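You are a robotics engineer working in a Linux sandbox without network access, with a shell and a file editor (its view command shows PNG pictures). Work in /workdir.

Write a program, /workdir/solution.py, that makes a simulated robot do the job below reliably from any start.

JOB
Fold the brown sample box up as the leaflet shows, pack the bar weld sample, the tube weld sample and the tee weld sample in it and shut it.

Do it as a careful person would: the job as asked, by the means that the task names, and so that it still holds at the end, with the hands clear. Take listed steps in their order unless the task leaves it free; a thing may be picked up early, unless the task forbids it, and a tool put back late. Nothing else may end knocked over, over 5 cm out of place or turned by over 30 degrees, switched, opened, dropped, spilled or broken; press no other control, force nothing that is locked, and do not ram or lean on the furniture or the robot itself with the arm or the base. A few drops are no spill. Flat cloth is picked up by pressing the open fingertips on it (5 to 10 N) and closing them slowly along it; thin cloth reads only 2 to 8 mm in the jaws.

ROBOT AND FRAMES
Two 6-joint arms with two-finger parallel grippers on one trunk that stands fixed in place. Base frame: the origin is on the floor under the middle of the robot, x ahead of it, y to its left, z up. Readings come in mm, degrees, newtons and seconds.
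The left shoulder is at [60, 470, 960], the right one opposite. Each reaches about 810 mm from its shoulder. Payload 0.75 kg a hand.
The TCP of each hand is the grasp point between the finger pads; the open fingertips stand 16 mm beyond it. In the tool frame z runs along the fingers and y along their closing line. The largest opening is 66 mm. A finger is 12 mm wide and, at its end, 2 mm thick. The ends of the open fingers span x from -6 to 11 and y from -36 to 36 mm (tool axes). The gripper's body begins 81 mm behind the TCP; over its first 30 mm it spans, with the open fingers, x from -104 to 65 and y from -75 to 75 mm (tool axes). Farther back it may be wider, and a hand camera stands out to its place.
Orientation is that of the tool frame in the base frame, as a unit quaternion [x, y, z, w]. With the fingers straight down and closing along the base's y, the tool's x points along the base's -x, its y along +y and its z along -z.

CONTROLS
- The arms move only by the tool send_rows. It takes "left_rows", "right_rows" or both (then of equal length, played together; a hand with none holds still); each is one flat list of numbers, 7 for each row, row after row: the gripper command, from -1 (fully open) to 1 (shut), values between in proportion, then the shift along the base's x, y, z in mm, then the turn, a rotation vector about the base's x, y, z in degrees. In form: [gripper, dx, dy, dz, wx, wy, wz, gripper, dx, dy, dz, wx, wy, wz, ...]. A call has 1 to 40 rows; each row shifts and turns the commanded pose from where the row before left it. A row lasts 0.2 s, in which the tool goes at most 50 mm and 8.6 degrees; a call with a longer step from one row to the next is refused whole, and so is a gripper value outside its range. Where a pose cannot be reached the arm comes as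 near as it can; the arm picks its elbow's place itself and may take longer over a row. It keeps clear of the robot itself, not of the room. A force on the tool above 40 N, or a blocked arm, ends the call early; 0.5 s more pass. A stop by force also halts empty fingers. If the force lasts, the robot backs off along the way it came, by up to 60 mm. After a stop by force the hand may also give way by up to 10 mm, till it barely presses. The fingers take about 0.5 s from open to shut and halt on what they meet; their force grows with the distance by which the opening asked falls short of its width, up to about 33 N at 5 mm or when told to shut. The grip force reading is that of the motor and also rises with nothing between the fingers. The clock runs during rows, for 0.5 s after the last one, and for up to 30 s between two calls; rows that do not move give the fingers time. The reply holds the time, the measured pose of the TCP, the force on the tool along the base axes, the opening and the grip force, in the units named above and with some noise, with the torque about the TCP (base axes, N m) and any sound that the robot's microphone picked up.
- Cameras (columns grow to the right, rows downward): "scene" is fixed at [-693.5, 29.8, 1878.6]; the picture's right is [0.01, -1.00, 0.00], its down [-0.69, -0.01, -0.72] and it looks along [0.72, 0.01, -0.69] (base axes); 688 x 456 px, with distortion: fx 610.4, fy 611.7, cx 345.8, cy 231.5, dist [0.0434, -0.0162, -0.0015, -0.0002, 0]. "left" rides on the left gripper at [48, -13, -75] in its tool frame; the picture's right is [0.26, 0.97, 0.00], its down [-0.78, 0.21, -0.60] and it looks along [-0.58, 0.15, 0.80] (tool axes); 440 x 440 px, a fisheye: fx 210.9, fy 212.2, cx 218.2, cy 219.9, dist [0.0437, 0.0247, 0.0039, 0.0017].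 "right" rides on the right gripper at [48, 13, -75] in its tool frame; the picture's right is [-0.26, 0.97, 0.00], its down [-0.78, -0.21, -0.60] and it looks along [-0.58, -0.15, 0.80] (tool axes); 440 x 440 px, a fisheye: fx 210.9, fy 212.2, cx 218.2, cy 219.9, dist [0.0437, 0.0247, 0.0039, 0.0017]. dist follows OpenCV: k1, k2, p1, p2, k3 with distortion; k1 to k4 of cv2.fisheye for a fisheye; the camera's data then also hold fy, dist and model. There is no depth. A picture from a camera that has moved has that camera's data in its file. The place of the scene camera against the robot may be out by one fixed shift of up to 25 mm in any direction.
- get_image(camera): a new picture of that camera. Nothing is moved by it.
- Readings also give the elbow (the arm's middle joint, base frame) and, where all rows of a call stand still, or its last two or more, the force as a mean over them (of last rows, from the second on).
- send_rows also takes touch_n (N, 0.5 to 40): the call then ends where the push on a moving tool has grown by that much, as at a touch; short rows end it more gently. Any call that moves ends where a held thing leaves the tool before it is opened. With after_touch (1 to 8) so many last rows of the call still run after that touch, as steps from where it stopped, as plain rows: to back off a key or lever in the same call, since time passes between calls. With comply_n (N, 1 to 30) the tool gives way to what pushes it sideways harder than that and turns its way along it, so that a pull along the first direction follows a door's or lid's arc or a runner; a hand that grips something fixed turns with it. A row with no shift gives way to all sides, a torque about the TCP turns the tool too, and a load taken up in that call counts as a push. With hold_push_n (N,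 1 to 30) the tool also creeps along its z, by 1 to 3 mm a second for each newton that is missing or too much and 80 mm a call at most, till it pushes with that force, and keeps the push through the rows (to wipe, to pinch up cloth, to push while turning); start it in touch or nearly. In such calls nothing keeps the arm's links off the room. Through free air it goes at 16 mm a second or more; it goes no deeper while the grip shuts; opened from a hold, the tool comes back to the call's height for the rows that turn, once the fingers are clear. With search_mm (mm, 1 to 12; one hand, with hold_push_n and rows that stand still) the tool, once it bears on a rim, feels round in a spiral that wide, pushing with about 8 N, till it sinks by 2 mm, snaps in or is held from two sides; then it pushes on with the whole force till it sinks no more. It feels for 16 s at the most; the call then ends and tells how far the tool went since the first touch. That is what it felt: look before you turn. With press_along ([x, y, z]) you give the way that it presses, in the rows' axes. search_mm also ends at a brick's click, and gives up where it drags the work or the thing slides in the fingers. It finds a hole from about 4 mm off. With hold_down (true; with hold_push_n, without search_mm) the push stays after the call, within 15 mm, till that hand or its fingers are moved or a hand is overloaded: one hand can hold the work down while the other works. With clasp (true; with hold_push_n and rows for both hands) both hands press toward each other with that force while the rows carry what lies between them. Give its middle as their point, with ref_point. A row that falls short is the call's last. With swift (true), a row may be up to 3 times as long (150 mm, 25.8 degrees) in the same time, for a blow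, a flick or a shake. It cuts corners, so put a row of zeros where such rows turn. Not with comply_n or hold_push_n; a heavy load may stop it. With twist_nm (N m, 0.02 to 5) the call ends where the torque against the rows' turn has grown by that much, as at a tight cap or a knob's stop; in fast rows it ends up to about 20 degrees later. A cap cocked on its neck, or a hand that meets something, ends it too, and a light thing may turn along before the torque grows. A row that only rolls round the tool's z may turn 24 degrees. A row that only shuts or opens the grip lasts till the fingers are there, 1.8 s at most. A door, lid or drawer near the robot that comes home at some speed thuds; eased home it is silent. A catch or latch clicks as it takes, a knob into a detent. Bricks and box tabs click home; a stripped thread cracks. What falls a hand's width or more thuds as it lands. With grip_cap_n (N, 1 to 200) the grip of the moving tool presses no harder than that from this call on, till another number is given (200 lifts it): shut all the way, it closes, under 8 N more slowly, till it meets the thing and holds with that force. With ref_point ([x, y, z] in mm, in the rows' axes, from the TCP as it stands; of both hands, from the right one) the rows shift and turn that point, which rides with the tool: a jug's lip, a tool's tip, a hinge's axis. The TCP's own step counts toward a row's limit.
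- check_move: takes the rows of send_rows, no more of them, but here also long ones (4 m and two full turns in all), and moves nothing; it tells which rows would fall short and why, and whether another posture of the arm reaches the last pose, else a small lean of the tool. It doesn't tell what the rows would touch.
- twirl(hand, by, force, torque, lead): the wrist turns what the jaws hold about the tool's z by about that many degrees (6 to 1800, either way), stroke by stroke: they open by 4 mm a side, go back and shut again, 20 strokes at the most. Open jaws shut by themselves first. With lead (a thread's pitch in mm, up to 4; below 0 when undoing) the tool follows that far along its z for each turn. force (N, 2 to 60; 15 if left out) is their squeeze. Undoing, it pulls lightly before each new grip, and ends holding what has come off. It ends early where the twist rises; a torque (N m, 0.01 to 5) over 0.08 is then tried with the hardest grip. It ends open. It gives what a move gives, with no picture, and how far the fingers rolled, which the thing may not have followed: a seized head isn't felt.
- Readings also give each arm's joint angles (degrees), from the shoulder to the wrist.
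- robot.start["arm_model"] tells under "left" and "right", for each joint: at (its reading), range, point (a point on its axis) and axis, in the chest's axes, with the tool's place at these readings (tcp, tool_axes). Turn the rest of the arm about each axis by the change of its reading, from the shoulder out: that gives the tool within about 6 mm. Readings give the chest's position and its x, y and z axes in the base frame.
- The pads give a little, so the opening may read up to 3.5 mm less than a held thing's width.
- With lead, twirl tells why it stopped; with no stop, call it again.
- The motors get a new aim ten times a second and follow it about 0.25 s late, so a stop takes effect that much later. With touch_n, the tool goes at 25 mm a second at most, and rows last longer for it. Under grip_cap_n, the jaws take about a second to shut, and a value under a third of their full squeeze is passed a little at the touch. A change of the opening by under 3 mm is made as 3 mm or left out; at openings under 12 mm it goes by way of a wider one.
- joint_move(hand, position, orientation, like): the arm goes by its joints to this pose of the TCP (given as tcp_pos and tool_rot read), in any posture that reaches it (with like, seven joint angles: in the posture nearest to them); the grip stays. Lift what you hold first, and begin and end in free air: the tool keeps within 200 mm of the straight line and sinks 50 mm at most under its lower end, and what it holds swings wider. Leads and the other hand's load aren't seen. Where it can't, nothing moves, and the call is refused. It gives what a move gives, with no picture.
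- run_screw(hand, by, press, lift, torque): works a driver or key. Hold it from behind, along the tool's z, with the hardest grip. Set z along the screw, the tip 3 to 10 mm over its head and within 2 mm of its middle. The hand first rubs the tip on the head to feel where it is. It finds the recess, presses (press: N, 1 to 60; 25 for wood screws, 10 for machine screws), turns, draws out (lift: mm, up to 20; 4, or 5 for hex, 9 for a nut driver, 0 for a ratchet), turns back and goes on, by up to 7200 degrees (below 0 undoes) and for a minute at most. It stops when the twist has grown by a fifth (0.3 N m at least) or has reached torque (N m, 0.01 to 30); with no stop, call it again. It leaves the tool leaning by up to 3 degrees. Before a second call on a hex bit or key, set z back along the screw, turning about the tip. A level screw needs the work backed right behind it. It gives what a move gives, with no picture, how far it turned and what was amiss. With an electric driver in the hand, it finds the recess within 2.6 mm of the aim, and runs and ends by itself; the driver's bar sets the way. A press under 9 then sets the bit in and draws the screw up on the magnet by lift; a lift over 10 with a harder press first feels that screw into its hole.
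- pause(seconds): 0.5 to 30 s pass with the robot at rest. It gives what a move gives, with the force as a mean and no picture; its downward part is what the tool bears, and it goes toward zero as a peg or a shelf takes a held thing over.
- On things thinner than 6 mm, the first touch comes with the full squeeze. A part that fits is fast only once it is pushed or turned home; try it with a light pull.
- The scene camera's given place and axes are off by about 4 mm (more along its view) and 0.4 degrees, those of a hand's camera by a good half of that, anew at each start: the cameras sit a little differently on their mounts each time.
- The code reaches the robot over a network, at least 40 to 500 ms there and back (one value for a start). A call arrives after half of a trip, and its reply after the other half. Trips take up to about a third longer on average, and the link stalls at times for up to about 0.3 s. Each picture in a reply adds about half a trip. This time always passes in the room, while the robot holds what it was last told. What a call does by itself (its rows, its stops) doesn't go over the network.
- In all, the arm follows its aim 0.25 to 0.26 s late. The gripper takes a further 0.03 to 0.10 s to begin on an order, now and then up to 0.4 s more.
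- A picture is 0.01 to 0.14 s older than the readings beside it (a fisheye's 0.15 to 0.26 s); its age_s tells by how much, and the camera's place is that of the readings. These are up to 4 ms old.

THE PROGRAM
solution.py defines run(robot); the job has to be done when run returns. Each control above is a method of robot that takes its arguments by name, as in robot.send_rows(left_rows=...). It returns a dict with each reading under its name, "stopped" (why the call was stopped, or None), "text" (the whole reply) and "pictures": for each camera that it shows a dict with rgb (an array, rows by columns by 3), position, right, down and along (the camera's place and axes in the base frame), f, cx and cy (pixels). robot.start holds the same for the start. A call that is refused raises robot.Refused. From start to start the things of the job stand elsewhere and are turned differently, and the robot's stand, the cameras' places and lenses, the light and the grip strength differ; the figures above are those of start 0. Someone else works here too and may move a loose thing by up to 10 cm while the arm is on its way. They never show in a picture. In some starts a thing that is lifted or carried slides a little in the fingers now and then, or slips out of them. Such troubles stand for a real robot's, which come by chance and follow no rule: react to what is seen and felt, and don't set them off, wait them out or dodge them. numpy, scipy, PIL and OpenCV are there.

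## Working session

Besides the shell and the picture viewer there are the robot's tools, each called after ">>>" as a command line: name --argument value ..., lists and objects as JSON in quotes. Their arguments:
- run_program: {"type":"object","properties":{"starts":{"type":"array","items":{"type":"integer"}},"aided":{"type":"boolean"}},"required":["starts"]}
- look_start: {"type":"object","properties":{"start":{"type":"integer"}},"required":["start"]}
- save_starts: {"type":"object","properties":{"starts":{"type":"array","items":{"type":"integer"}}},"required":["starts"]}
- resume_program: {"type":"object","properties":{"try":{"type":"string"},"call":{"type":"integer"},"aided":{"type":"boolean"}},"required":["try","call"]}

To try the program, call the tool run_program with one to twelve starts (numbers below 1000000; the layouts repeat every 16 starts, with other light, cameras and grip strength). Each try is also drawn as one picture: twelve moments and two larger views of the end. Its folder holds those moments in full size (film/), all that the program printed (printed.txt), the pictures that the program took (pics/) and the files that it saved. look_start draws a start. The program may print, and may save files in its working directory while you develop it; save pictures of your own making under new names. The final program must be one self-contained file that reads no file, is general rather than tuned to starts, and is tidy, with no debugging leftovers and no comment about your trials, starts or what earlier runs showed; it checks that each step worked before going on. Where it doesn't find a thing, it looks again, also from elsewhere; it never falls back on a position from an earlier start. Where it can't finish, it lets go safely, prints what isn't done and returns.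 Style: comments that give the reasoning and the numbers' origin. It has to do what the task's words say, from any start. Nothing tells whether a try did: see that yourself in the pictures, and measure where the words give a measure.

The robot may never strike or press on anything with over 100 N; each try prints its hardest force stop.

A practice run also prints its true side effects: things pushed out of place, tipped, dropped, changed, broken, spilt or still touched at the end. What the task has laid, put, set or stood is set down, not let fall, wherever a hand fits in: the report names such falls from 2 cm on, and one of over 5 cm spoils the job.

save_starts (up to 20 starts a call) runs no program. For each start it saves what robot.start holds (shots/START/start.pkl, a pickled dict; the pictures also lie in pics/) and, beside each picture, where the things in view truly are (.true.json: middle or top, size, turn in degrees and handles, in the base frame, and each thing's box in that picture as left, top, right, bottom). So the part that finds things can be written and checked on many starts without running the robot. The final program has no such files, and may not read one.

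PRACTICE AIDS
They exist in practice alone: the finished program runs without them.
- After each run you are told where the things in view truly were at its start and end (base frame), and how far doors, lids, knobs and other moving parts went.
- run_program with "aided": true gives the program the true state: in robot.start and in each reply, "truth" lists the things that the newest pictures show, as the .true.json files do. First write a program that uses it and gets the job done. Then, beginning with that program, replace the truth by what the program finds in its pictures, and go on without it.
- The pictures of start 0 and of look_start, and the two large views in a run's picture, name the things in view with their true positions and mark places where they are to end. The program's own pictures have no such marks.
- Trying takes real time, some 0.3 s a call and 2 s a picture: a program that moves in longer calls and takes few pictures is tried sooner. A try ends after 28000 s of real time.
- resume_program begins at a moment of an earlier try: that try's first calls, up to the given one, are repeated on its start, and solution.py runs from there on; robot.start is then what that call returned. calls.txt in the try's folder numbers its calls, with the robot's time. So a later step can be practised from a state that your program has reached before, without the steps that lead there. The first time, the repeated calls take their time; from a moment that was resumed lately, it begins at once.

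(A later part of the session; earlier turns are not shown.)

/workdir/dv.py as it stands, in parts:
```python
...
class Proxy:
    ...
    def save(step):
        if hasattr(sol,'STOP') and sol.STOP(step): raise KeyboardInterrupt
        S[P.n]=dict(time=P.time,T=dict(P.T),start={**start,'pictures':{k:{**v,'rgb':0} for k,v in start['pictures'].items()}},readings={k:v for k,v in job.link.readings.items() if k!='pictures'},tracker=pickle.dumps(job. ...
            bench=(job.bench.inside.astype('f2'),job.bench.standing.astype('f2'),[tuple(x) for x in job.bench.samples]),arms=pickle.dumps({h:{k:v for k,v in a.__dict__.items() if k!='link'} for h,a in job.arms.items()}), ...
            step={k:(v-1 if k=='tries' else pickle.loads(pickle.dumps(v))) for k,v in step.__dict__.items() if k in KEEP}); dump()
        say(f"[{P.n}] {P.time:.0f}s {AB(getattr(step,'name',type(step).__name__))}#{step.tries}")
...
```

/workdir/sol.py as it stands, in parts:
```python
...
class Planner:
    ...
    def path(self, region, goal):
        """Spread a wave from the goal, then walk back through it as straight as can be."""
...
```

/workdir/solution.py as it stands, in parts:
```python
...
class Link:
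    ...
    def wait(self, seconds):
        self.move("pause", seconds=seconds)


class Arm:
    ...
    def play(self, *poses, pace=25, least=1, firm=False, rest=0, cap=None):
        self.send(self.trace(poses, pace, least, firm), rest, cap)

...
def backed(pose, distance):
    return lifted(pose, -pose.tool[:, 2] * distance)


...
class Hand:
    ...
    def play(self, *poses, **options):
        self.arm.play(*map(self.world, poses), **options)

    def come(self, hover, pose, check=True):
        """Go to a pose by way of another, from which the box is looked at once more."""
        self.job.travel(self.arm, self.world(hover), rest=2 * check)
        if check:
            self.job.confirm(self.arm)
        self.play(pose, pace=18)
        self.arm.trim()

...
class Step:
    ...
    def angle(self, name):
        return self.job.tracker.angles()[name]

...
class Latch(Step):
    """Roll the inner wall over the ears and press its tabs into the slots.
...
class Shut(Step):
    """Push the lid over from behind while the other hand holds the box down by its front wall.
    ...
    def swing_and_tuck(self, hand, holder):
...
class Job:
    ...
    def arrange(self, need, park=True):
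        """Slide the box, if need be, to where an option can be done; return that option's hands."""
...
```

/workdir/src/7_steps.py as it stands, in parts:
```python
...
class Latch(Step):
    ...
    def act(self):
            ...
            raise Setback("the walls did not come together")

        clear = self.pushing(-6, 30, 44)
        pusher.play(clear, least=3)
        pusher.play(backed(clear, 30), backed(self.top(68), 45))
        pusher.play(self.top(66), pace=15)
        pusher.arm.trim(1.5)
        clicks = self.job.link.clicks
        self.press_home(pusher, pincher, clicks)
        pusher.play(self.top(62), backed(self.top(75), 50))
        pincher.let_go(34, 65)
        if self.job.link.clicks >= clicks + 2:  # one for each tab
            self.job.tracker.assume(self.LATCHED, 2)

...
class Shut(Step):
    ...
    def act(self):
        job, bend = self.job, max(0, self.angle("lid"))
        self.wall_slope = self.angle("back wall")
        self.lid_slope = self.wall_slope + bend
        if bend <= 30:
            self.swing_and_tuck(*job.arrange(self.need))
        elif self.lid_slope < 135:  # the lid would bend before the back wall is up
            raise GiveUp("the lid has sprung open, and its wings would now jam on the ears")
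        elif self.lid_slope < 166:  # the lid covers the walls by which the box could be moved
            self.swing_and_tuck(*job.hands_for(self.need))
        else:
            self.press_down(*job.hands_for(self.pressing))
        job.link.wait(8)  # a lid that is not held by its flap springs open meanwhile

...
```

View /workdir/v/b.png

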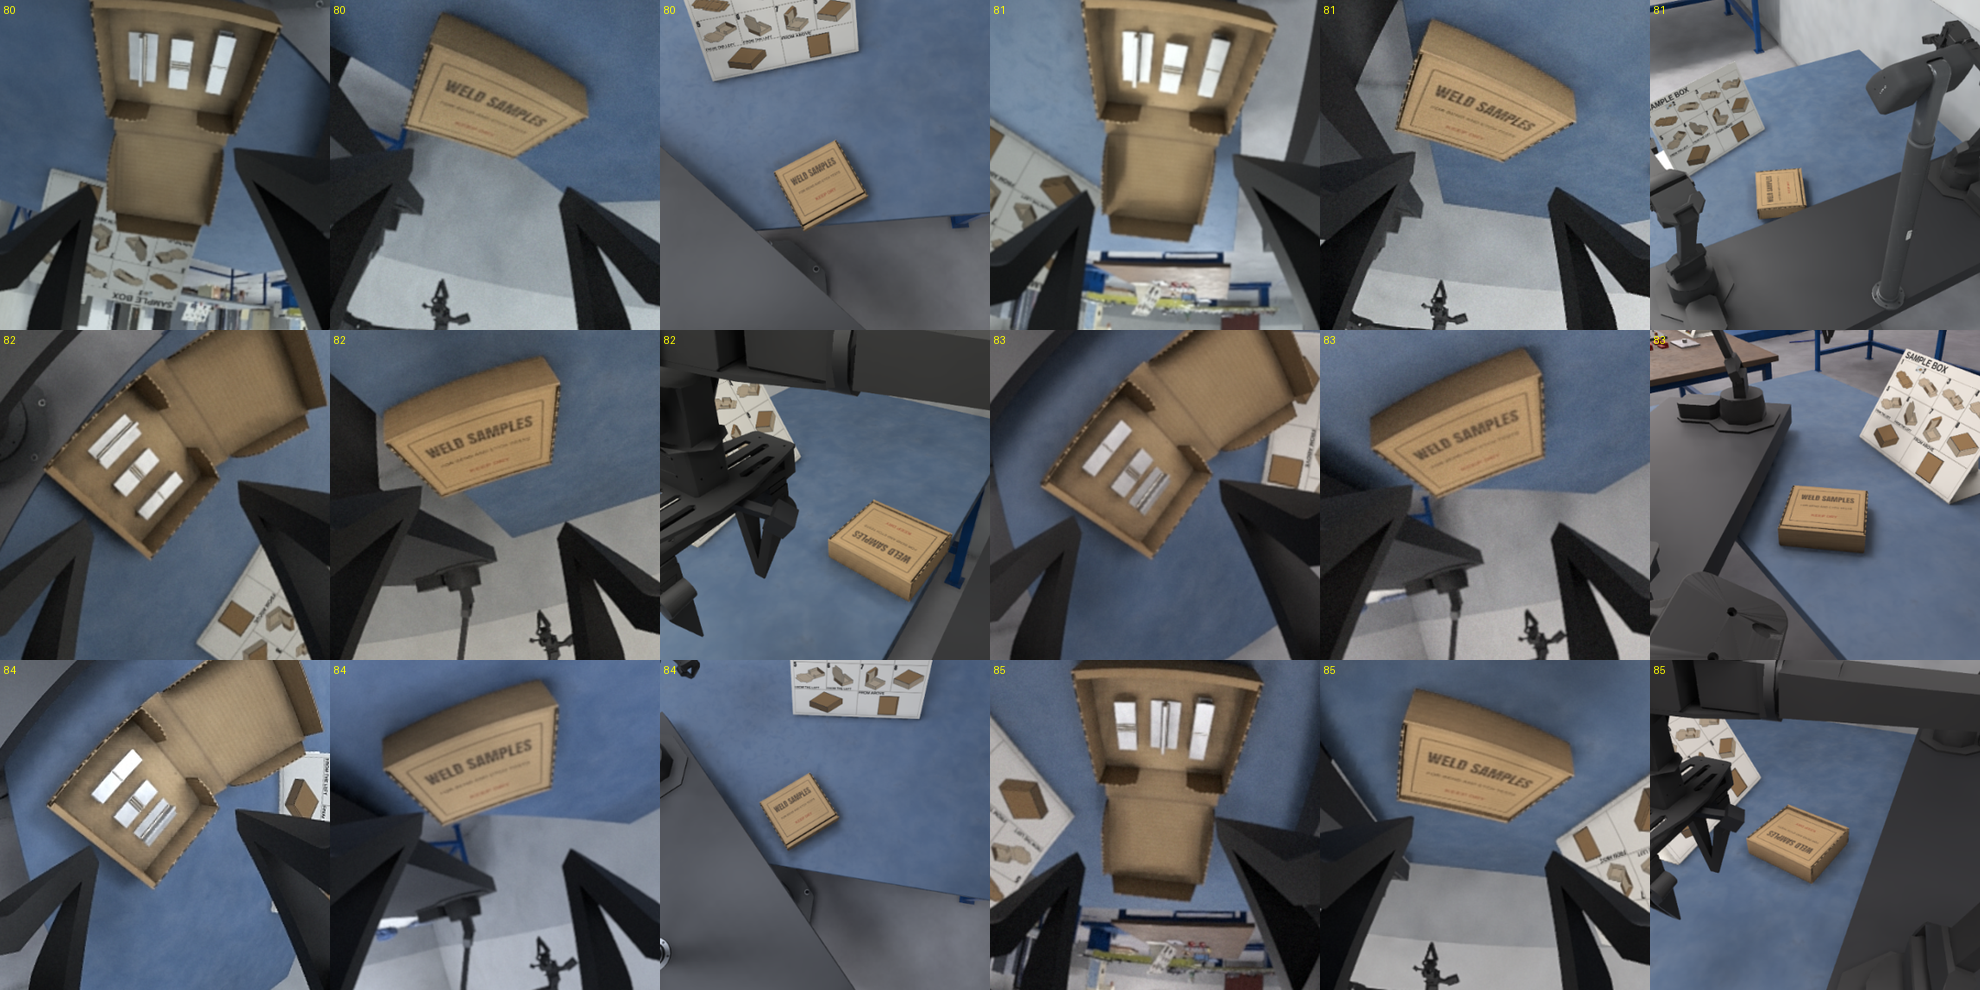

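View /workdir/v/a.png

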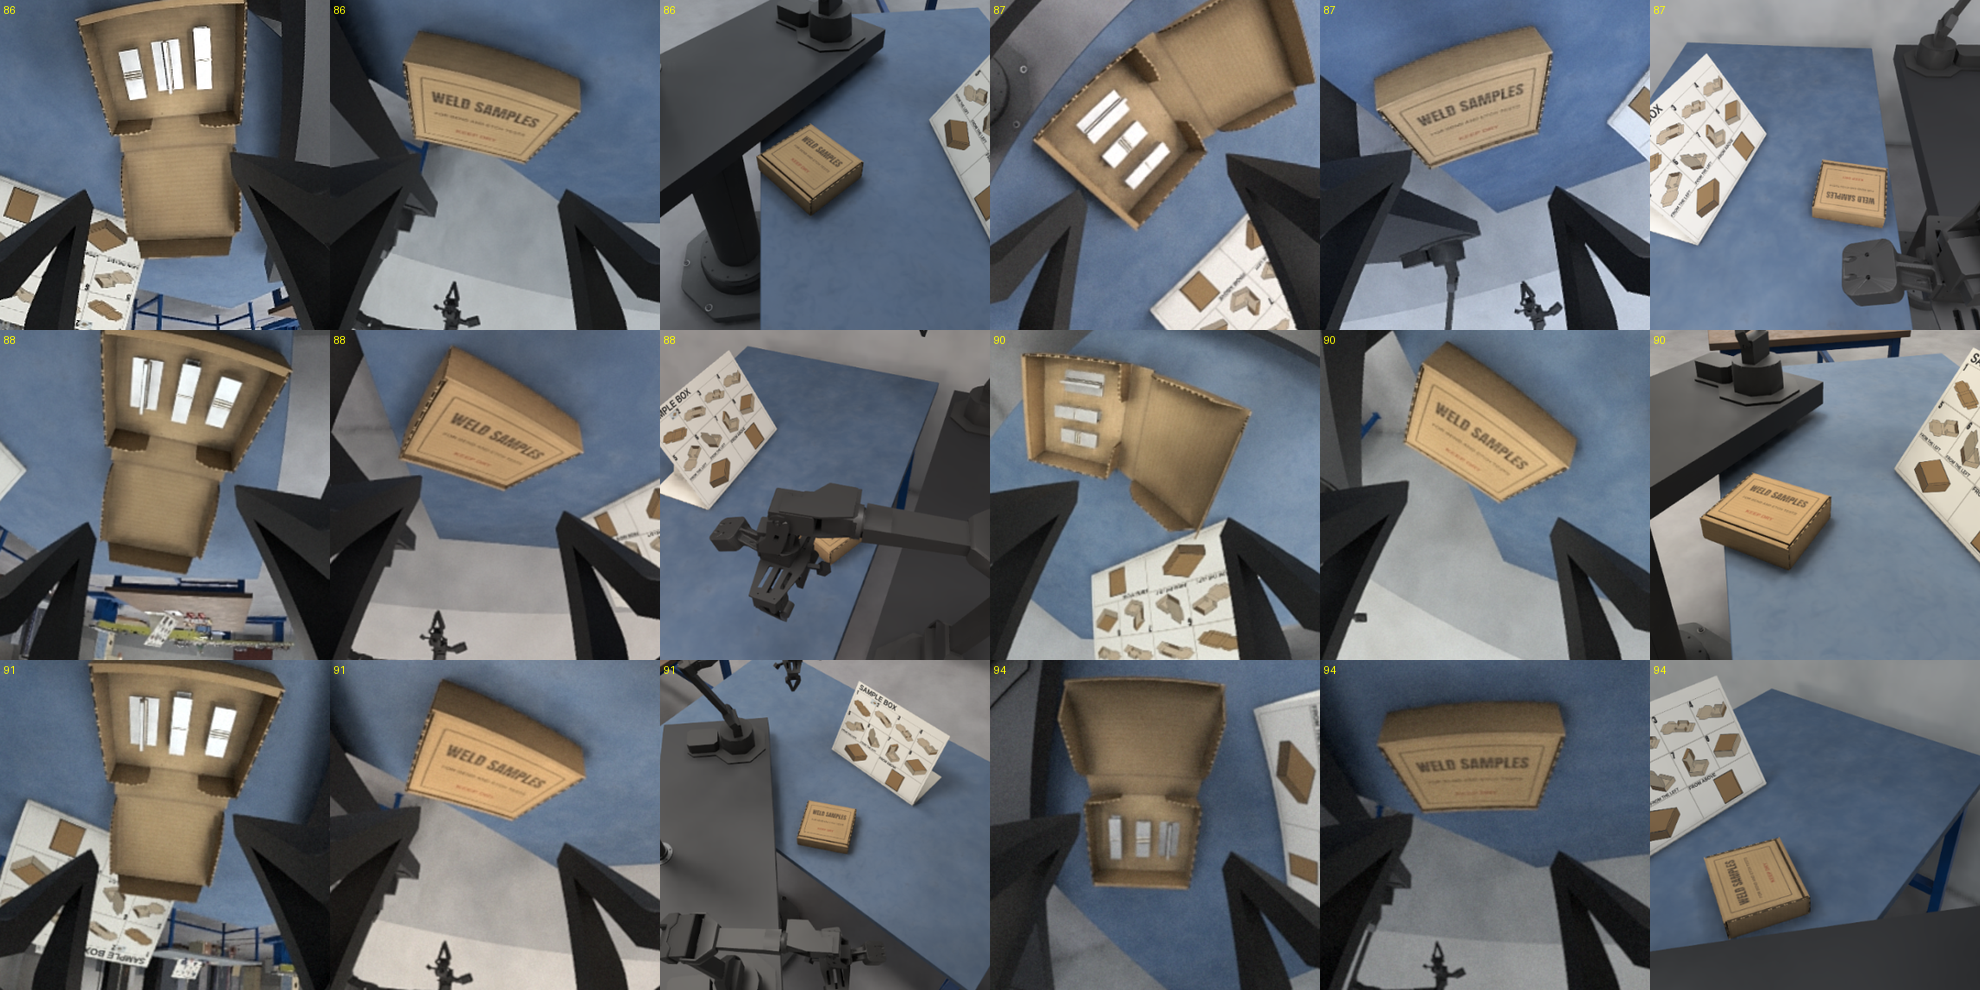

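```bash
cd /workdir; for r in 064 065 070; do for d in runs/${r}_start*; do echo -n "${d#runs/}: "; grep -o "^[0-9]* [a-z_]*:[0-9]*.* wt=[0-9]*" $d/trace.txt | sed -E 's/^([0-9]+) ([a-z_]+):[0-9]+.* wt=([0-9]+)/\1\2=\3/' | awk -F= '$2>65' | tr '\n' ' ' | sed 's/press_home/ph/g; s/swing_and_tuck/sw/g' | cut -c1-200; grep "^end" $d/out.txt | grep -o "wt=[0-9]*"; done; done 2>/dev/null | paste - - | cut -c1-230; ls -d runs/06[6-9]*
```

```text
064_start32: 403ph=77 404ph=80 405ph=86 406ph=90 455travel=88 	wt=88
064_start33: 319ph=68 320ph=76 321ph=81 322ph=86 323ph=91 349pinch=89 	wt=88
064_start35: 330ph=77 331ph=80 332ph=82 333ph=90 334ph=92 450travel=90 	wt=90
064_start36: 278ph=71 279ph=80 280ph=85 281ph=88 282act=86 	wt=85
064_start38: 287ph=67 288ph=75 289ph=80 290ph=83 417let_go=81 	wt=81
064_start41: 318ph=67 319ph=80 321ph=84 322ph=94 421pinch=92 	wt=92
064_start42: 360ph=69 361ph=75 362ph=81 363ph=88 	wt=87
064_start43: 302ph=71 303ph=80 304ph=85 305ph=88 	wt=87
064_start44: 316ph=70 317ph=80 319ph=87 320ph=90 449overbend=88 	wt=88
064_start45: 318ph=76 319ph=80 321ph=84 322ph=90 323act=88 	wt=87
064_start46: 296ph=71 297ph=80 298ph=84 515travel=79 	wt=78
064_start47: 322ph=68 324withdraw=80 325withdraw=83 326withdraw=86 	wt=85
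065_start48: 357ph=72 358ph=79 359ph=84 360ph=89 527grip=87 629sw=85 695withdraw=83 	wt=83
065_start49: 310ph=70 311ph=77 312ph=80 313ph=84 314ph=90 	wt=89
065_start50: 303ph=68 304ph=75 305ph=81 306ph=84 	wt=83
065_start51: 302ph=67 303ph=80 305ph=86 306ph=90 350let_go=88 	wt=88
065_start52: 276ph=69 277ph=80 	wt=79
065_start53: 282ph=66 283ph=68 284ph=80 285ph=83 286ph=90 532sw=88 	wt=88
065_start54: 301ph=68 302ph=76 303ph=80 304ph=83 305ph=95 307let_go=93 572sw=91 	wt=90
065_start55: 295ph=74 296ph=80 298ph=90 299ph=92 515sw=90 	wt=90
065_start56: 301ph=70 302ph=80 303ph=82 304ph=86 540sw=84 	wt=84
065_start58: 359ph=69 360ph=76 361ph=80 362ph=84 363ph=91 517act=89 	wt=89
065_start59: 297ph=71 298ph=80 299ph=82 300ph=87 489act=85 	wt=85
065_start62: 322ph=70 323ph=84 	wt=83
070_start64: 374ph=73 375ph=75 376ph=80 377ph=84 378ph=91 525act=89 528act=87 529let_go=85 	wt=85
070_start66: 296ph=69 297ph=77 298ph=86 423pinch=84 447act=81 448let_go=79 	wt=79
070_start67: 299ph=68 300ph=77 301ph=80 302ph=85 303ph=90 431travel=88 478act=85 479let_go=83 	wt=83
070_start68: 284ph=74 285ph=80 286ph=83 287ph=90 373travel=88 416act=85 417let_go=83 	wt=83
070_start69: 337ph=80 339ph=82 340ph=89 341ph=91 486act=89 488act=87 489let_go=85 	wt=84
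070_start71: 303ph=66 304ph=75 305ph=80 306ph=84 307ph=89 477act=84 478let_go=82 	wt=82
070_start72: 414ph=73 415ph=80 417ph=87 418ph=90 473let_go=88 561act=84 562let_go=82 	wt=82
070_start73: 296ph=68 297ph=70 298ph=80 299ph=88 444act=86 446act=84 532sw=82 	wt=82
070_start74: 369ph=70 370ph=81 371ph=83 372ph=90 373act=88 491act=86 492act=82 493let_go=80 	wt=80
070_start76: 336ph=66 337ph=81 338ph=85 339ph=89 340ph=95 341act=93 478act=91 479let_go=89 	wt=89
070_start77: 319ph=66 320ph=72 321ph=80 322ph=82 323ph=89 468act=87 471let_go=84 	wt=84
070_start79: 303ph=69 304ph=73 305ph=80 307ph=88 456act=84 457let_go=82 	wt=82
runs/066_start51
runs/067_start51
runs/068_start51
runs/069_start51
```

```bash
cd /workdir; ls runs/068_start51 runs/069_start51; for r in 068 069; do echo == $r; grep -v "travel\|view_of" runs/${r}_start51/trace.txt | cut -c1-140 | head -60; done; ls old; grep -n "press_home" -B3 -A3 runs/070_start66/trace.txt | cut -c1-160
```

```text
runs/068_start51:
calls.txt
film
film.png
out.txt
pics
pics.pkl
printed.txt
servo.pkl
solution.py
states.pkl
trace.txt

runs/069_start51:
calls.txt
film
film.png
out.txt
pics
pics.pkl
printed.txt
servo.pkl
solution.py
states.pkl
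trace.txt
== 068
# resume ('/workdir/runs/065_start51/states.pkl', 422) 924.4 924.7
# [422] 925s BendBack#1
#  hands [('l', '0,82,0', 1)] 4
424 confirm:2324 pic0 
#  confirm @380,101,3 e-5,-0,0 bw=0(+0)
425 come:1313 l e1,2,-0 F1,-2,4 g32.1 
426 trim:360 l e0,3,-4 F-5,13,2 g32.1 
427 trim:360 l e-1,0,-3 F-1,2,-5 g32.1 
428 act:1938 l e-1,-1,-2 F6,-9,1 g8.7 @=380,100,3
429 act:1942 l e4,1,1 F3,0,8 g9.0 rbe=89 bw=83 lbe=89 @=379,190,2t83
430 act:1943 
431 act:1944 l e-0,0,-2 F-5,12,4 g8.7 rbe=84 bw=35 lbe=85 wt=83 @=379,101,3
432 act:1946 l e-1,0,-10 F2,-2,10 g9.0 @=379,102,3
433 act:1947 l e-4,5,-18 F-3,5,5 g19.2 wt=81 @=379,105,2
434 let_go:1347 l e-5,5,-17 F2,-2,-5 g27.0 @=378,106,2
435 let_go:1348 l e-2,-1,-2 F1,0,-5 g27.0 
#   look 437 @378,106,2 e-6,2,-0 bw=35(-1)
# stop
# end 437 962s cpu1 rs=89 rbe=84 bw=35 rfe=90 rw=88 fw=90 lid=-1 ls=89 lbe=85 wt=81 lfe=90 iw=91 flap=66 lw=88
== 069
# resume ('/workdir/runs/065_start51/states.pkl', 422) 924.4 924.7
# [422] 925s BendBack#1
#  hands [('l', '0,82,0', 1)] 4
424 confirm:2323 pic0 
#  confirm @380,101,3 e-5,-0,0 bw=0(+0)
425 come:1313 l e1,2,-0 F1,-2,4 g32.1 
426 trim:360 l e0,2,-3 F-6,13,2 g32.1 
427 trim:360 l e-0,-0,-2 F5,-8,-6 g32.1 
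428 act:1938 l e1,-2,-2 F8,-13,1 g8.7 @=381,99,3
429 act:1942 l e2,0,1 F3,-0,8 g9.0 rbe=89 bw=83 lbe=89 @=377,189,2t83
430 act:1943 
431 act:1944 l e-1,1,-2 F-5,12,2 g8.7 rbe=84 bw=35 lbe=85 wt=84 @=377,103,3t3
432 act:1946 l e-3,3,-2 F3,-9,5 g9.6 @=376,104,2
433 let_go:1347 l e-1,2,-2 F1,-2,-4 g25.8 wt=82
434 let_go:1348 l e-0,-0,-0 F6,-11,-3 g25.8 
#   look 436 @376,104,2 e-7,2,1 bw=35(-1)
# stop
# end 436 958s cpu1 rs=89 rbe=84 bw=35 rfe=90 rw=88 fw=90 lid=-1 ls=89 lbe=85 wt=82 lfe=90 iw=97 flap=66 lw=88
sol_064.py
sol_065.py
sol_070.py
sol_073.py
355-288 act:1883 r e-0,1,-0 F-0,-1,-5 g0.0 @=346,248,-11
356-289 act:1884 r e-1,-1,-1 F-5,-13,6 g0.0 
357-290 trim:360 r e0,1,-1 F-6,-14,5 g0.0 
358:291 press_home:1894 r e-0,1,0 F-5,-11,7 g0.0 
359:292 press_home:1898 l e-1,-3,2 F0,-5,6 g9.4 @=346,249,-11
360:293 press_home:1901 r e-0,1,-1 F3,-0,18 g0.0 iw=119 wt=60
361:294 press_home:1901 r e-0,1,-1 F-1,-7,30 g0.0 
362:295 press_home:1901 r e-0,2,-1 F2,-0,32 g0.0 iw=116 wt=64
363:296 press_home:1901 r e-0,1,-2 F-1,-4,35 g0.0 iw=111 wt=69
364:297 press_home:1902 ls=89 iw=103 wt=77 rs=89
365:298 press_home:1903 l e-3,-0,-1 F2,-4,2 g14.4 heard: click, click iw=95 wt=86 @=346,249,-11t1
366-299 act:1888 r e0,4,2 F6,13,-7 g0.0 @=348,249,-14
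367-300 let_go:1347 l e-2,2,-1 F1,-2,-4 g33.9 
368-301 let_go:1348 l e-0,0,-3 F-1,-0,-5 g33.9 
```

```bash
cd /workdir; cat cfg.txt; cat stub.py; grep -n "Shut#1" -A14 runs/072_start74/trace.txt | cut -c1-150; cat > tweak.py <<'EOF'
def act(self):
    hand, holder = job.arrange(self.need)
    top=Latch.top
    holder.come(backed(top(68),45), top(66), check=False)
    holder.play(top(56), least=2)
    for force in (10,15,20,25,30):
        if holder.arm.force()<33:
            holder.play(top(53,force)._replace(push=-force*Z), least=3, firm=True, rest=1)
            job.link.wait(2)
    job.link.wait(4)
    holder.play(top(62))
    job.link.wait(4)
    self.wall_slope = self.angle("back wall"); self.lid_slope = self.wall_slope + max(0, self.angle("lid"))
    self.swing_and_tuck(hand, holder)
    job.link.wait(8)
Shut.act=act
EOF
cp stub.py solution.py
```

```text
070_start74
import sys; sys.path.insert(0,'/workdir')
def run(robot):
    import dv; dv.run(robot)
2:# [560] 1163s Shut#1
3-#  hands [('l', '35,82,0', 1), ('r', '-50,-82,0', 1)] 17
4-561 travel:2235 r e-1,3,-3 F-8,-6,5 g0.0 lfe=90 bw=35 rbe=85 rw=90 rs=89 lbe=84 iw=99 lw=90 wt=80 ls=89 flap=65 fw=90 rfe=90 @=391,180,11 bar=346,16
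5-562 come:1313 r e-2,2,-3 F-8,-7,5 g0.0 
6-563 trim:360 r e1,2,-1 F8,8,-7 g0.0 
7-564 trim:360 r e2,1,-0 F8,8,-8 g0.0 
8-565 swing_and_tuck:2026 r e-1,-2,1 F-7,-4,20 g0.0 tub=390,183,753,-79
9-566 travel:2235 l e2,-1,-1 F1,-0,3 g66.1 
10-567 come:1313 l e3,-2,-2 F1,0,4 g66.1 bar=346,169,751,-79
11-568 trim:360 l e0,-2,-3 F8,-1,-2 g66.1 @=391,181,11
12-569 trim:360 l e-0,-1,-1 F9,-1,-5 g66.1 
13-570 swing_and_tuck:2029 l e1,4,0 F-8,11,1 g66.1 rbe=90 lid=60 lbe=90 tee=434,194,753,-79
14-571 swing_and_tuck:2035 l e2,4,3 F-6,7,2 g38.6 bw=84 lid=68 flap=126 bar=346,169,751,-78
15-572 swing_and_tuck:2036 l e2,3,2 F-9,13,2 g38.9 bw=86 lid=81 flap=129 tub=390,183,753,-78
16-573 swing_and_tuck:2041 l e2,3,2 F8,-12,-2 g59.9 bw=90 flap=96
```

>>> resume_program --try "070_start74" --call 560 --aided true

```text
start 74: the program ran to its end; ended at 1274 s after 41 calls; force stops 0; side effects: none; picture: runs/074_start74/film.png
truly, at the start (base frame, mm): brown sample box middle [433.0, 253.0, 741.0], turned 26.0 degrees; bar weld sample middle [548.0, 21.0, 748.0], turned -129.0 degrees; brown sample box inside top [432.0, 254.0, 743.0], turned 26.0 degrees; tube weld sample middle [452.0, -31.0, 750.0], turned -51.0 degrees; tee weld sample middle [618.0, 71.0, 750.0], turned 143.0 degrees; brown sample box left front ear middle [377.0, 105.0, 741.0], turned to -0.0 degrees (shut 90.0, open 0.0); brown sample box back wall middle [386.0, 348.0, 741.0], turned to -0.0 degrees (shut 90.0, open 0.0); brown sample box right back ear middle [490.0, 398.0, 742.0], turned to 0.0 degrees (shut 90.0, open 0.0); brown sample box lid middle [342.0, 438.0, 741.0], turned to 0.0 degrees (shut 90.0, open 0.0); brown sample box right lid wing middle [435.0, 487.0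, 741.0], turned to 0.0 degrees (shut 90.0, open 0.0); brown sample box right side middle [537.0, 304.0, 741.0], turned to -0.0 degrees (shut 90.0, open 0.0); brown sample box left back ear middle [283.0, 296.0, 741.0], turned to 0.0 degrees (shut 90.0, open 0.0); brown sample box inner wall middle [504.0, 109.0, 741.0], turned to -0.0 degrees (shut 90.0, open 0.0); brown sample box left lid wing middle [246.0, 394.0, 741.0], turned to 0.0 degrees (shut 90.0, open 0.0); leaflet middle [696.0, 388.0, 873.0], turned -37.0 degrees; brown sample box wall top middle [492.0, 133.0, 741.0], turned to -0.0 degrees (shut 90.0, open 0.0)
truly, at the end (base frame, mm): brown sample box back wall middle [373.0, 259.0, 766.0], turned to 87.3 degrees (shut 90.0, open 0.0); brown sample box left back ear middle [310.0, 242.0, 766.0], turned to 89.4 degrees (shut 90.0, open 0.0); brown sample box lid middle [388.0, 185.0, 790.0], turned to 92.1 degrees (shut 90.0, open 0.0)
truly, parts that move: brown sample box left front ear turns from 90 (shut) to 0 (open) degrees: -0 at the start, -0 to -0 on the way, -0 at the end; brown sample box back wall turns from 90 (shut) to 0 (open) degrees: -0 at the start, -0 to 90.5 on the way, 87.3 at the end; brown sample box right back ear turns from 90 (shut) to 0 (open) degrees: 0 at the start, 0 to 90 on the way, 89.4 at the end; brown sample box lid turns from 90 (shut) to 0 (open) degrees: 0 at the start, -0.8 to 92.1 on the way, 92.1 at the end; brown sample box right lid wing turns from 90 (shut) to 0 (open) degrees: 0 at the start, 0 to 89.5 on the way, 89.5 at the end; brown sample box right side turns from 90 (shut) to 0 (open) degrees: -0 at the start, -0 to 89.8 on the way, 89.7 at the end; brown sample box left back ear turns from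 90 (shut) to 0 (open) degrees: 0 at the start, 0 to 90 on the way, 89.4 at the end; brown sample box inner wall turns from 90 (shut) to 0 (open) degrees: -0 at the start, -0 to 99 on the way, 86.2 at the end
The box is folded, packed and shut.
```

```bash
cd /workdir; cp sol.py solution.py; cut -c1-170 runs/074_start74/trace.txt
```

```text
# resume ('/workdir/runs/070_start74/states.pkl', 560) 1163.1 1163.3
#  hands [('l', '35,82,0', 1), ('r', '-50,-82,0', 1)] 17
561 travel:2239 r e0,3,-3 F-9,-7,4 g0.0 lfe=90 bw=35 rbe=85 rw=90 rs=89 lbe=84 iw=99 lw=90 wt=80 ls=89 flap=65 fw=90 rfe=90 @=391,180,11 bar=346,169,751,-78 tub=390,183,7
562 come:1313 r e-1,2,-3 F-9,-8,4 g0.0 
563 trim:360 r e-0,3,-2 F11,11,-8 g0.0 
564 trim:360 r e2,-0,-2 F10,9,-8 g0.0 
565 act:5 r e2,-1,2 F-2,-2,4 g0.0 
566 act:8 r e1,-3,-3 F-3,-1,13 g0.0 
567 act:9 
568 act:8 r e1,-3,-3 F-6,-5,19 g0.0 
569 act:9 
570 act:8 r e1,-2,-3 F-1,0,23 g0.0 wt=82
571 act:9 
572 act:8 r e1,-2,-4 F4,5,24 g0.0 iw=92 wt=89
573 act:9 iw=90
574 act:8 r e1,-2,-5 F7,7,32 g0.0 wt=91
575 act:9 iw=87 wt=94
576 act:10 @=390,180,12 bar=346,168,751,-78
577 act:11 r e-2,-4,-3 F5,4,-6 g0.0 @=389,178,11 bar=344,166,751,-79 tub=388,180,753,-79 tee=433,191,753,-79
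578 act:12 
579 travel:2239 r e4,-4,-1 F10,6,-7 g0.0 
580 come:1313 r e-1,0,-2 F-9,-8,6 g0.0 
581 trim:360 r e0,0,-2 F1,1,-4 g0.0 
582 trim:360 r e1,1,1 F10,7,-9 g0.0 
583 swing_and_tuck:2030 r e0,-1,-0 F-3,-2,16 g0.0 
584 travel:2239 l e2,-1,-3 F3,-0,4 g66.1 tub=389,180,753,-79
585 come:1313 l e2,-1,-3 F2,1,4 g66.1 
586 trim:360 l e-0,0,-3 F7,-1,-4 g66.1 
587 trim:360 l e0,-1,0 F8,-2,-4 g66.1 
588 swing_and_tuck:2033 l e1,2,1 F-9,12,2 g66.1 rbe=90 lid=60 lbe=90 bar=345,166,751,-79
589 swing_and_tuck:2039 l e2,0,3 F-7,8,2 g38.6 bw=84 lid=69 flap=126
590 swing_and_tuck:2040 l e2,0,3 F-9,11,3 g38.6 bw=86 lid=81 flap=129 bar=344,166,751,-78 tub=389,181,753,-78
591 swing_and_tuck:2045 l e2,-1,2 F6,-10,-3 g60.5 bw=89 flap=95
592 swing_and_tuck:2047 l e1,9,-6 F6,-6,7 g64.1 lid=92 flap=88 bar=345,166,751,-78
593 swing_and_tuck:2049 r e2,-1,-0 F10,5,-7 g0.0 
594 swing_and_tuck:2050 l e6,1,-0 F1,1,-6 g63.6 bw=87
595 travel:2239 r e3,-1,-1 F7,-2,4 g66.1 
596 act:15 
597 travel:2239 l e2,-4,-5 F3,-4,-1 g63.6 
598 view_of:2299 pic0 
#   look 598 @389,178,11 e-4,1,0 bw=87(+1) lid=92(-8) iw=86(+8) wt=93(-7) flap=87(-18)
599 travel:2239 l e2,-2,-3 F9,-4,-1 g63.6 
600 view_of:2299 pic1 
#   look 600 @389,178,11 e-2,1,0 bw=87(+2) lid=92(-4) iw=86(+8) wt=93(-7) flap=87(-23)
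# ! 600 The box is folded, packed and shut.
601 travel:2239 l e1,-4,-3 F-1,-1,-6 g63.6 
# end 601 1274s cpu5 lfe=90 bw=87 rbe=89 lid=92 rw=90 rs=90 lbe=89 iw=86 lw=90 wt=93 ls=90 flap=87 fw=89 rfe=90
```

```bash
cd /workdir; rm tweak.py; cat src/6_planner.py
```

```text
# ---------------------------------------------------------------- planning

COMFORT = 30   # mm of margin worth moving the box for: a step shoves it by about that much
SPARE = 5      # mm that a hand may be short of its margin while it only carries the box
HAND_GAP = 8   # between the hands' balls; at this the robot lets them work side by side


def placed(points, places, height):
    """Points of the box frame in the base frame, for each of some places (x, y, yaw)."""
    origins = np.c_[places[:, :2], np.full(len(places), height)]
    return points @ turn(Z, -places[:, 2]) + origins[:, None]


def moved(pose, origin, axes):
    return Pose(origin + axes @ pose.tip, axes @ pose.tool, pose.gap, axes @ pose.push)


def lifted(pose, shift):
    return pose._replace(tip=pose.tip + shift, push=NO_FORCE)


class Way:
    """One hand's part in a step: a frame on the box, and key poses of its motion in that frame.

    flip is -1 for the hand turned by half about its fingers.  cloud holds
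    points that the card will sweep.
    """

    def __init__(self, side, flip, keys, origin=np.zeros(3), heading=0, cloud=np.zeros((0, 3))):
        self.side, self.flip, self.keys = side, vec(flip, flip, 1), keys
        self.origin, self.axes = origin, turn(Z, heading)
        keys = [self.in_box(key) for key in keys]
        self.tips, self.tools = np.array([k.tip for k in keys]), np.array([k.tool for k in keys])
        self.balls = np.concatenate([hand_balls(k.tip, k.tool, k.gap) for k in keys] + [cloud])
        self.radii = np.r_[np.tile(HAND_RADII, len(keys)), np.zeros(len(cloud))]

    def in_box(self, pose):
        return moved(pose._replace(tool=pose.tool * self.flip), self.origin, self.axes)

    def margin(self, bench, places):
        """For each place of the box, the mm to spare against joint limits and obstacles."""
        height = bench.tracker.height()
        q = inverse(self.side, placed(self.tips, places, height), turn(Z, places[:, 2:]) @ self.tools)
        margin = path_margin(q)
        near = margin > -20
        room = bench.room(placed(self.balls, places[near], height), self.radii)
        backed = bench.support(placed(self.origin[None], places[near], height))[:, 0] - 15
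        margin[near] = np.minimum(margin[near], np.minimum(room, backed))
        return margin

    def gap_to(self, other):
        return (norm(self.balls[:, None] - other.balls) - self.radii[:, None] - other.radii).min()


class Berth:
    """Some balls on the bench that the box must keep clear of, such as a hand's at a sample."""

    def __init__(self, balls, radii, cloud, side=None):
        self.balls, self.radii, self.tree, self.side = balls, radii, cKDTree(cloud), side

    def margin(self, bench, places):
        origins = placed(np.zeros((1, 3)), places, bench.tracker.height())
        in_box = (self.balls - origins) @ turn(Z, places[:, 2])
        return (self.tree.query(in_box, distance_upper_bound=150)[0] - self.radii).min(1, initial=99) - 5


def ways(*frame, **more):
    return [Way(side, flip, *frame, **more) for side in SIDES for flip in (1, -1)]


# A need lists the options for a step; an option has one way for each hand that takes part.

def alone(choices):
    return [(way,) for way in choices]


def together(firsts, seconds):
    return [(a, b) for a in firsts for b in seconds if a.side != b.side and a.gap_to(b) > HAND_GAP]


def ease(need, bench, places):
    """The margin of each option (rows) at each place (columns)."""
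    margins = {way: way.margin(bench, places) for way in set(itertools.chain(*need))}
    return np.array([np.min([margins[way] for way in option], 0) for option in need])


class Planner:
    """Finds where the box should lie for the coming steps, and how to slide it there.

    Places form a grid round the present one.  With each grip the box can be
    taken through one connected region of it; regrips lead from region to region.
    """

    PITCH = vec(15, 15, 7.5)
    METRIC, REGRIP = vec(1, 1, 2.5), 150  # a degree, and a new grip, in mm of travel
    SWEEP = 6                             # mm that the card may cut a corner by between two places
    NEIGHBOURS = np.ones((3, 3, 3))
    FOOTING = np.array([(x, y, 0) for x in (-75, 75) for y in (-70, 100)], float)  # round its centre of mass

    def __init__(self, bench, grips, can_turn):
        self.bench, here, height = bench, bench.tracker.place(), bench.tracker.height()
        low = np.r_[np.minimum((PLATFORM_EDGE, -350) - here[:2], 0), -175 * can_turn] / self.PITCH
        high = np.r_[np.maximum((620, 550) - here[:2], 0), 175 * can_turn] / self.PITCH
        ticks = [np.arange(int(a), int(b) + 1) for a, b in zip(low, high)]
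        self.places = here + self.PITCH * np.stack(np.meshgrid(*ticks, indexing="ij"), -1)
        self.home = tuple(-int(a) for a in low)

        # The box may go wherever it is clear, or on its way out of a tight spot.
        footing = bench.support(placed(self.FOOTING, self.places.reshape(-1, 3), height))
        footing = footing.min(1).reshape(self.places.shape[:3])
        free = footing >= min(5, footing[self.home])
        rooms, shape = np.full((3, *free.shape), -99.0), Shape(bench.tracker.angles())
        samples = Berth(*bench.sample_balls(), shape.fine_cloud())
        rooms[:, free] = np.hstack([
            [*bench.rooms(placed(shape.cloud(), part, height), 0)[:2], samples.margin(bench, part)]
            for part in np.array_split(self.places[free], 20)]) - self.SWEEP
        for room in rooms:
            free &= room >= np.minimum(0, room[self.home] - 4 + self.distance(self.home) / 8)
        self.room = rooms.min(0)

        self.reach = {}
        for grip in grips:
            margin = np.full(free.shape, -99.0)
            margin[free] = np.minimum(grip.margin(bench, self.places[free]), COMFORT)
            self.reach[grip] = margin, ndimage.label(margin > -SPARE, self.NEIGHBOURS)[0]
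        # For each place, how many grips it takes to get there, and the margin of the last.
        self.hops, self.hold = np.full(free.shape, 99), np.full(free.shape, -99.0)
        self.hops[self.home], self.hold[self.home] = 0, COMFORT
        for hop in range(1, 5):
            earlier = self.hops < hop
            for margin, labels in self.reach.values():
                new = np.isin(labels, labels[earlier]) & (labels > 0) & ~earlier
                self.hops[new], self.hold[new] = hop, np.maximum(self.hold, margin)[new]

    def distance(self, cell):
        return norm((self.places - self.places[cell]) * self.METRIC)

    def target(self, needs, least):
        """The cell for the first need that leaves least to do for the later ones, or None."""
        cells = np.argwhere((self.hops < 99) & (self.hops > 0))
        margin = ease(needs[0], self.bench, self.places[tuple(cells.T)]).max(0)
        if not (margin >= least).any():
            return None
        fit = cells[margin >= np.clip(margin.max() - 8, least, least + COMFORT)]
        fit = fit[::len(fit) // 400 + 1]
        # Work back from the last need over a sample of the places.  Costs are in mm of travel.
        places = self.places[tuple(np.r_[fit, cells[::len(cells) // 800 + 1]].T)]
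        moves = self.REGRIP + norm((places[:, None] - places) * self.METRIC)
        cost = np.zeros(len(places))
        for need in needs[:0:-1]:
            cost += np.clip(COMFORT - ease(need, self.bench, places).max(0), 0, 60) ** 2 / 8
            cost = np.minimum(cost, (moves + cost).min(1))
        now = self.distance(self.home) + self.REGRIP * self.hops - 3 * np.minimum(self.room, 40) - 2 * self.hold
        return tuple(fit[(cost[:len(fit)] + now[tuple(fit.T)]).argmin()])

    def first_leg(self, goal):
        """The grip for the first part of the way to a cell, and the places passed with it."""
        while True:
            legs, detour = [], self.distance(goal) / 20
            for grip, (margin, labels) in self.reach.items():
                region = (labels == labels[goal]) & (labels > 0)
                merit = np.where(region & (self.hops < self.hops[goal]),
                                 np.minimum(np.minimum(margin, self.hold), margin[goal]) - detour, -np.inf)
                legs.append((merit.max(), np.unravel_index(merit.argmax(), merit.shape), grip, region))
            _, start, grip, region = max(legs, key=lambda leg: leg[0])
            if start == self.home:
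                return grip, self.path(region, goal)
            goal = start

    def path(self, region, goal):
        """Spread a wave from the goal, then walk back through it as straight as can be."""
        waves = [self.distance(goal) == 0]
        while not waves[-1][self.home]:
            waves.append(ndimage.binary_dilation(waves[-1], self.NEIGHBOURS, mask=region))
        cell, path = np.array(self.home), []
        for left in range(len(waves) - 1, 0, -1):
            near = np.argwhere(waves[left - 1])
            near = near[abs(near - cell).max(1) <= 1]
            cell = near[norm(near - cell - (goal - cell) / left).argmin()]
            path.append(self.places[tuple(cell)])
        return path
```

```bash
cd /workdir; cat fk.py | head -70; awk 'NF>4' runs/073_start82/calls.txt | head; grep -n joint_move runs/073_start82/calls.txt | tr '\n' ' '; ls runs/073_start90/pics | grep png | tail -34 | tr '\n' ' '
```

```text
"""dry run of planner and steps on saved bench maps (dev only)"""
import sys,traceback,os; from tv import *; import sol
def truth(s):
    T={}
    for f in glob.glob(f'/workdir/shots/{s}/pics/*.true.json'):
        for t in json.load(open(f))['things']: T[t['name']]=t
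    return T
class Fake:
    class Refused(Exception): pass
    def __init__(s,n): s.start=pickle.load(open(f'/workdir/shots/{n}/start.pkl','rb')); s.r=dict(s.start); s.r['text']=''; s.t=0; s.n=0
    def rep(s,dt): s.t+=dt+.3; s.n+=1; return dict(s.r)
    def joint_move(s,hand,position,orientation,like): return s.rep(1)
    def pause(s,seconds): return s.rep(seconds)
    def send_rows(s,grip_cap_n=None,**kw):
        (k,rows),=kw.items(); h=k[:-5]; rows=np.reshape(rows,(-1,7)); assert len(rows)<=40 and norm(rows[:,1:4]).max()<=50 and norm(rows[:,4:]).max()<=8.6
        p=vec(*s.r[h+'_tcp_pos']); R=Rotation.from_quat(s.r[h+'_tool_rot']).as_matrix()
        for r in rows: p=p+r[1:4]; R=turn_by(r[4:])@R
        s.r[h+'_tcp_pos']=p; s.r[h+'_tool_rot']=Rotation.from_matrix(R).as_quat(); s.r[h+'_finger_gap']=max(33*(1-r[0]),s.grip); return s.rep(.5+.2*len(rows))
    grip=2
_p=Raise.pinch
def pinch(s,*a,**k):
    rb=s.job.link.robot; g=rb.grip; rb.grip=s.span
    try: _p(s,*a,**k)
    finally: rb.grip=g
Raise.pinch=pinch
def dry(n,verbose=True,seed=0):
    rng=np.random.default_rng(seed); rb=Fake(n); j=Job(rb); T=truth(n); b=T['brown sample box']; j.tracker.mean[PLACE]=*b['centre'][:2],b['yaw']; log=[]
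    j.bench=Bench.__new__(Bench); j.bench.tracker=j.tracker; j.bench.inside,j.bench.standing=pickle.load(open(f'/workdir/maps/{n}.pkl','rb'))
    j.bench.inside=j.bench.inside-25*(n in (0,3,4,6,10,11,14))
    j.bench.set_samples([Sample(vec(*t['centre'][:2]),t['yaw'],t['size'][0]+6,t['size'][1]+8) for k,t in T.items() if 'weld' in k])
    j.survey=lambda:[j.park(a) for a in j.arms.values()]+[j.choose_first_side()]; j.confirm=lambda a:None; j.picture=lambda a:None; j.bench.spot_samples=lambda v:j.bench.samples; j.samples_in_tray=lambda:[]
    def look(afresh=False): j.view_of(j.arms[j.busy]); j.tracker.outcomes=[{}]; j.tracker.mean[PLACE]+=rng.normal(size=3)*(3,3,.7)
    Shut.check=lambda s:setattr(s,'seen_shut',True); SS=sol.set_aside; SL=sol.slide_sample; sol.slide_sample=lambda *a:(log.append('DRAG'),SL(*a)); j.bench.bare_spots=lambda *a:False
    def ss(job,sample,swept):
        old=[tuple(x.centre) for x in job.bench.samples]; g=rb.grip; rb.grip=10; SS(job,sample,swept); rb.grip=g; new=[x.centre for x in job.bench.samples if tuple(x.centre) not in old][0]; log.append(f'SLIDE{job.busy[0]}({sample.centre[0]:.0f},{sample.centre[1]:.0f}>{new[0]:.0f},{new[1]:.0f})')
    sol.set_aside=ss
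    j.look=look; Hand.check_grip=lambda s,w:None; Arm.trim=lambda s,t=0:None; Arm.error=lambda s:np.zeros(3); fs=Job.attempt; j.search=lambda n:None; P=Planner.first_leg; A=Job.arrange
    def leg(s,goal):
        g,p=P(s,goal); log.append(f'>{g.side[0]}({p[-1][0]:.0f},{p[-1][1]:.0f},{p[-1][2]:.0f})'); return g,p
    def arrange(need,park=True):
        hs=A(j,need,park); log.append(''.join(h.arm.side[0] for h in hs[:1 if not park else 2])+f'{j.margins(need).max():.0f}'); return hs
    def step(st):
        rb.grip=10 if isinstance(st,(Latch,Pack,BendBack)) else 2; log.append('')==0 or getattr(j,'last',0) is st or setattr(j,'last',st) or log.append('|'+''.join(w[0] for w in getattr(st,'name',type(st).__name__).split())); fs(j,st)
    Planner.first_leg=leg; j.attempt=step; j.arrange=arrange; sol.print=lambda s:log.append('!'+s[:110]); t0=time.time()
    try: j.run()
    except Exception: log.append(traceback.format_exc()[-330:])
    sol.set_aside=SS; sol.slide_sample=SL; Planner.first_leg=P; print(n,f'{rb.t:.0f}s {rb.n}c cpu{time.time()-t0:.0f}',' '.join(filter(None,log))); return j
if __name__=='__main__':
    for n in sys.argv[1:]: dry(int(n))
1:1 1.5 s joint_move 3:3 3.6 s joint_move 359:359 772.3 s joint_move 431:431 939.1 s joint_move 475:475 1043.5 s joint_move 458_left.png 461_left.png 474_left.png 476_left.png 490_left.png 492_left.png 501_left.png 503_left.png 517_left.png 519_left.png 531_left.png 533_left.png 545_left.png 547_left.png 549_left.png 559_left.png 568_left.png 570_left.png 572_left.png 582_left.png 590_left.png 592_left.png 594_left.png 605_left.png 607_left.png 609_left.png 611_left.png 613_left.png 615_left.png 617_left.png 627_left.png 635_left.png 656_left.png 658_left.png 
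```

```bash
cd /workdir; cat > ps.py <<'EOF'
"""ps.py RUNDIR from to: sheet of the program's pictures."""
import sys,glob,os
from PIL import Image,ImageDraw
fs=[f for f in sorted(glob.glob(f'runs/{sys.argv[1]}/pics/*.png')) if int(sys.argv[2])<=int(os.path.basename(f).split('_')[0])<=int(sys.argv[3])]
W=280;C=6; sh=Image.new('RGB',(W*C,W*((len(fs)+C-1)//C)))
for k,f in enumerate(fs):
    im=Image.open(f).convert('RGB').crop((50,20,390,360)).resize((W,W),Image.LANCZOS); ImageDraw.Draw(im).text((3,3),os.path.basename(f)[:-4],fill='yellow'); sh.paste(im,(k%C*W,k//C*W))
sh.save('v/a.png')
EOF
python ps.py 073_start90 545 636
```

```text
(no output)
```

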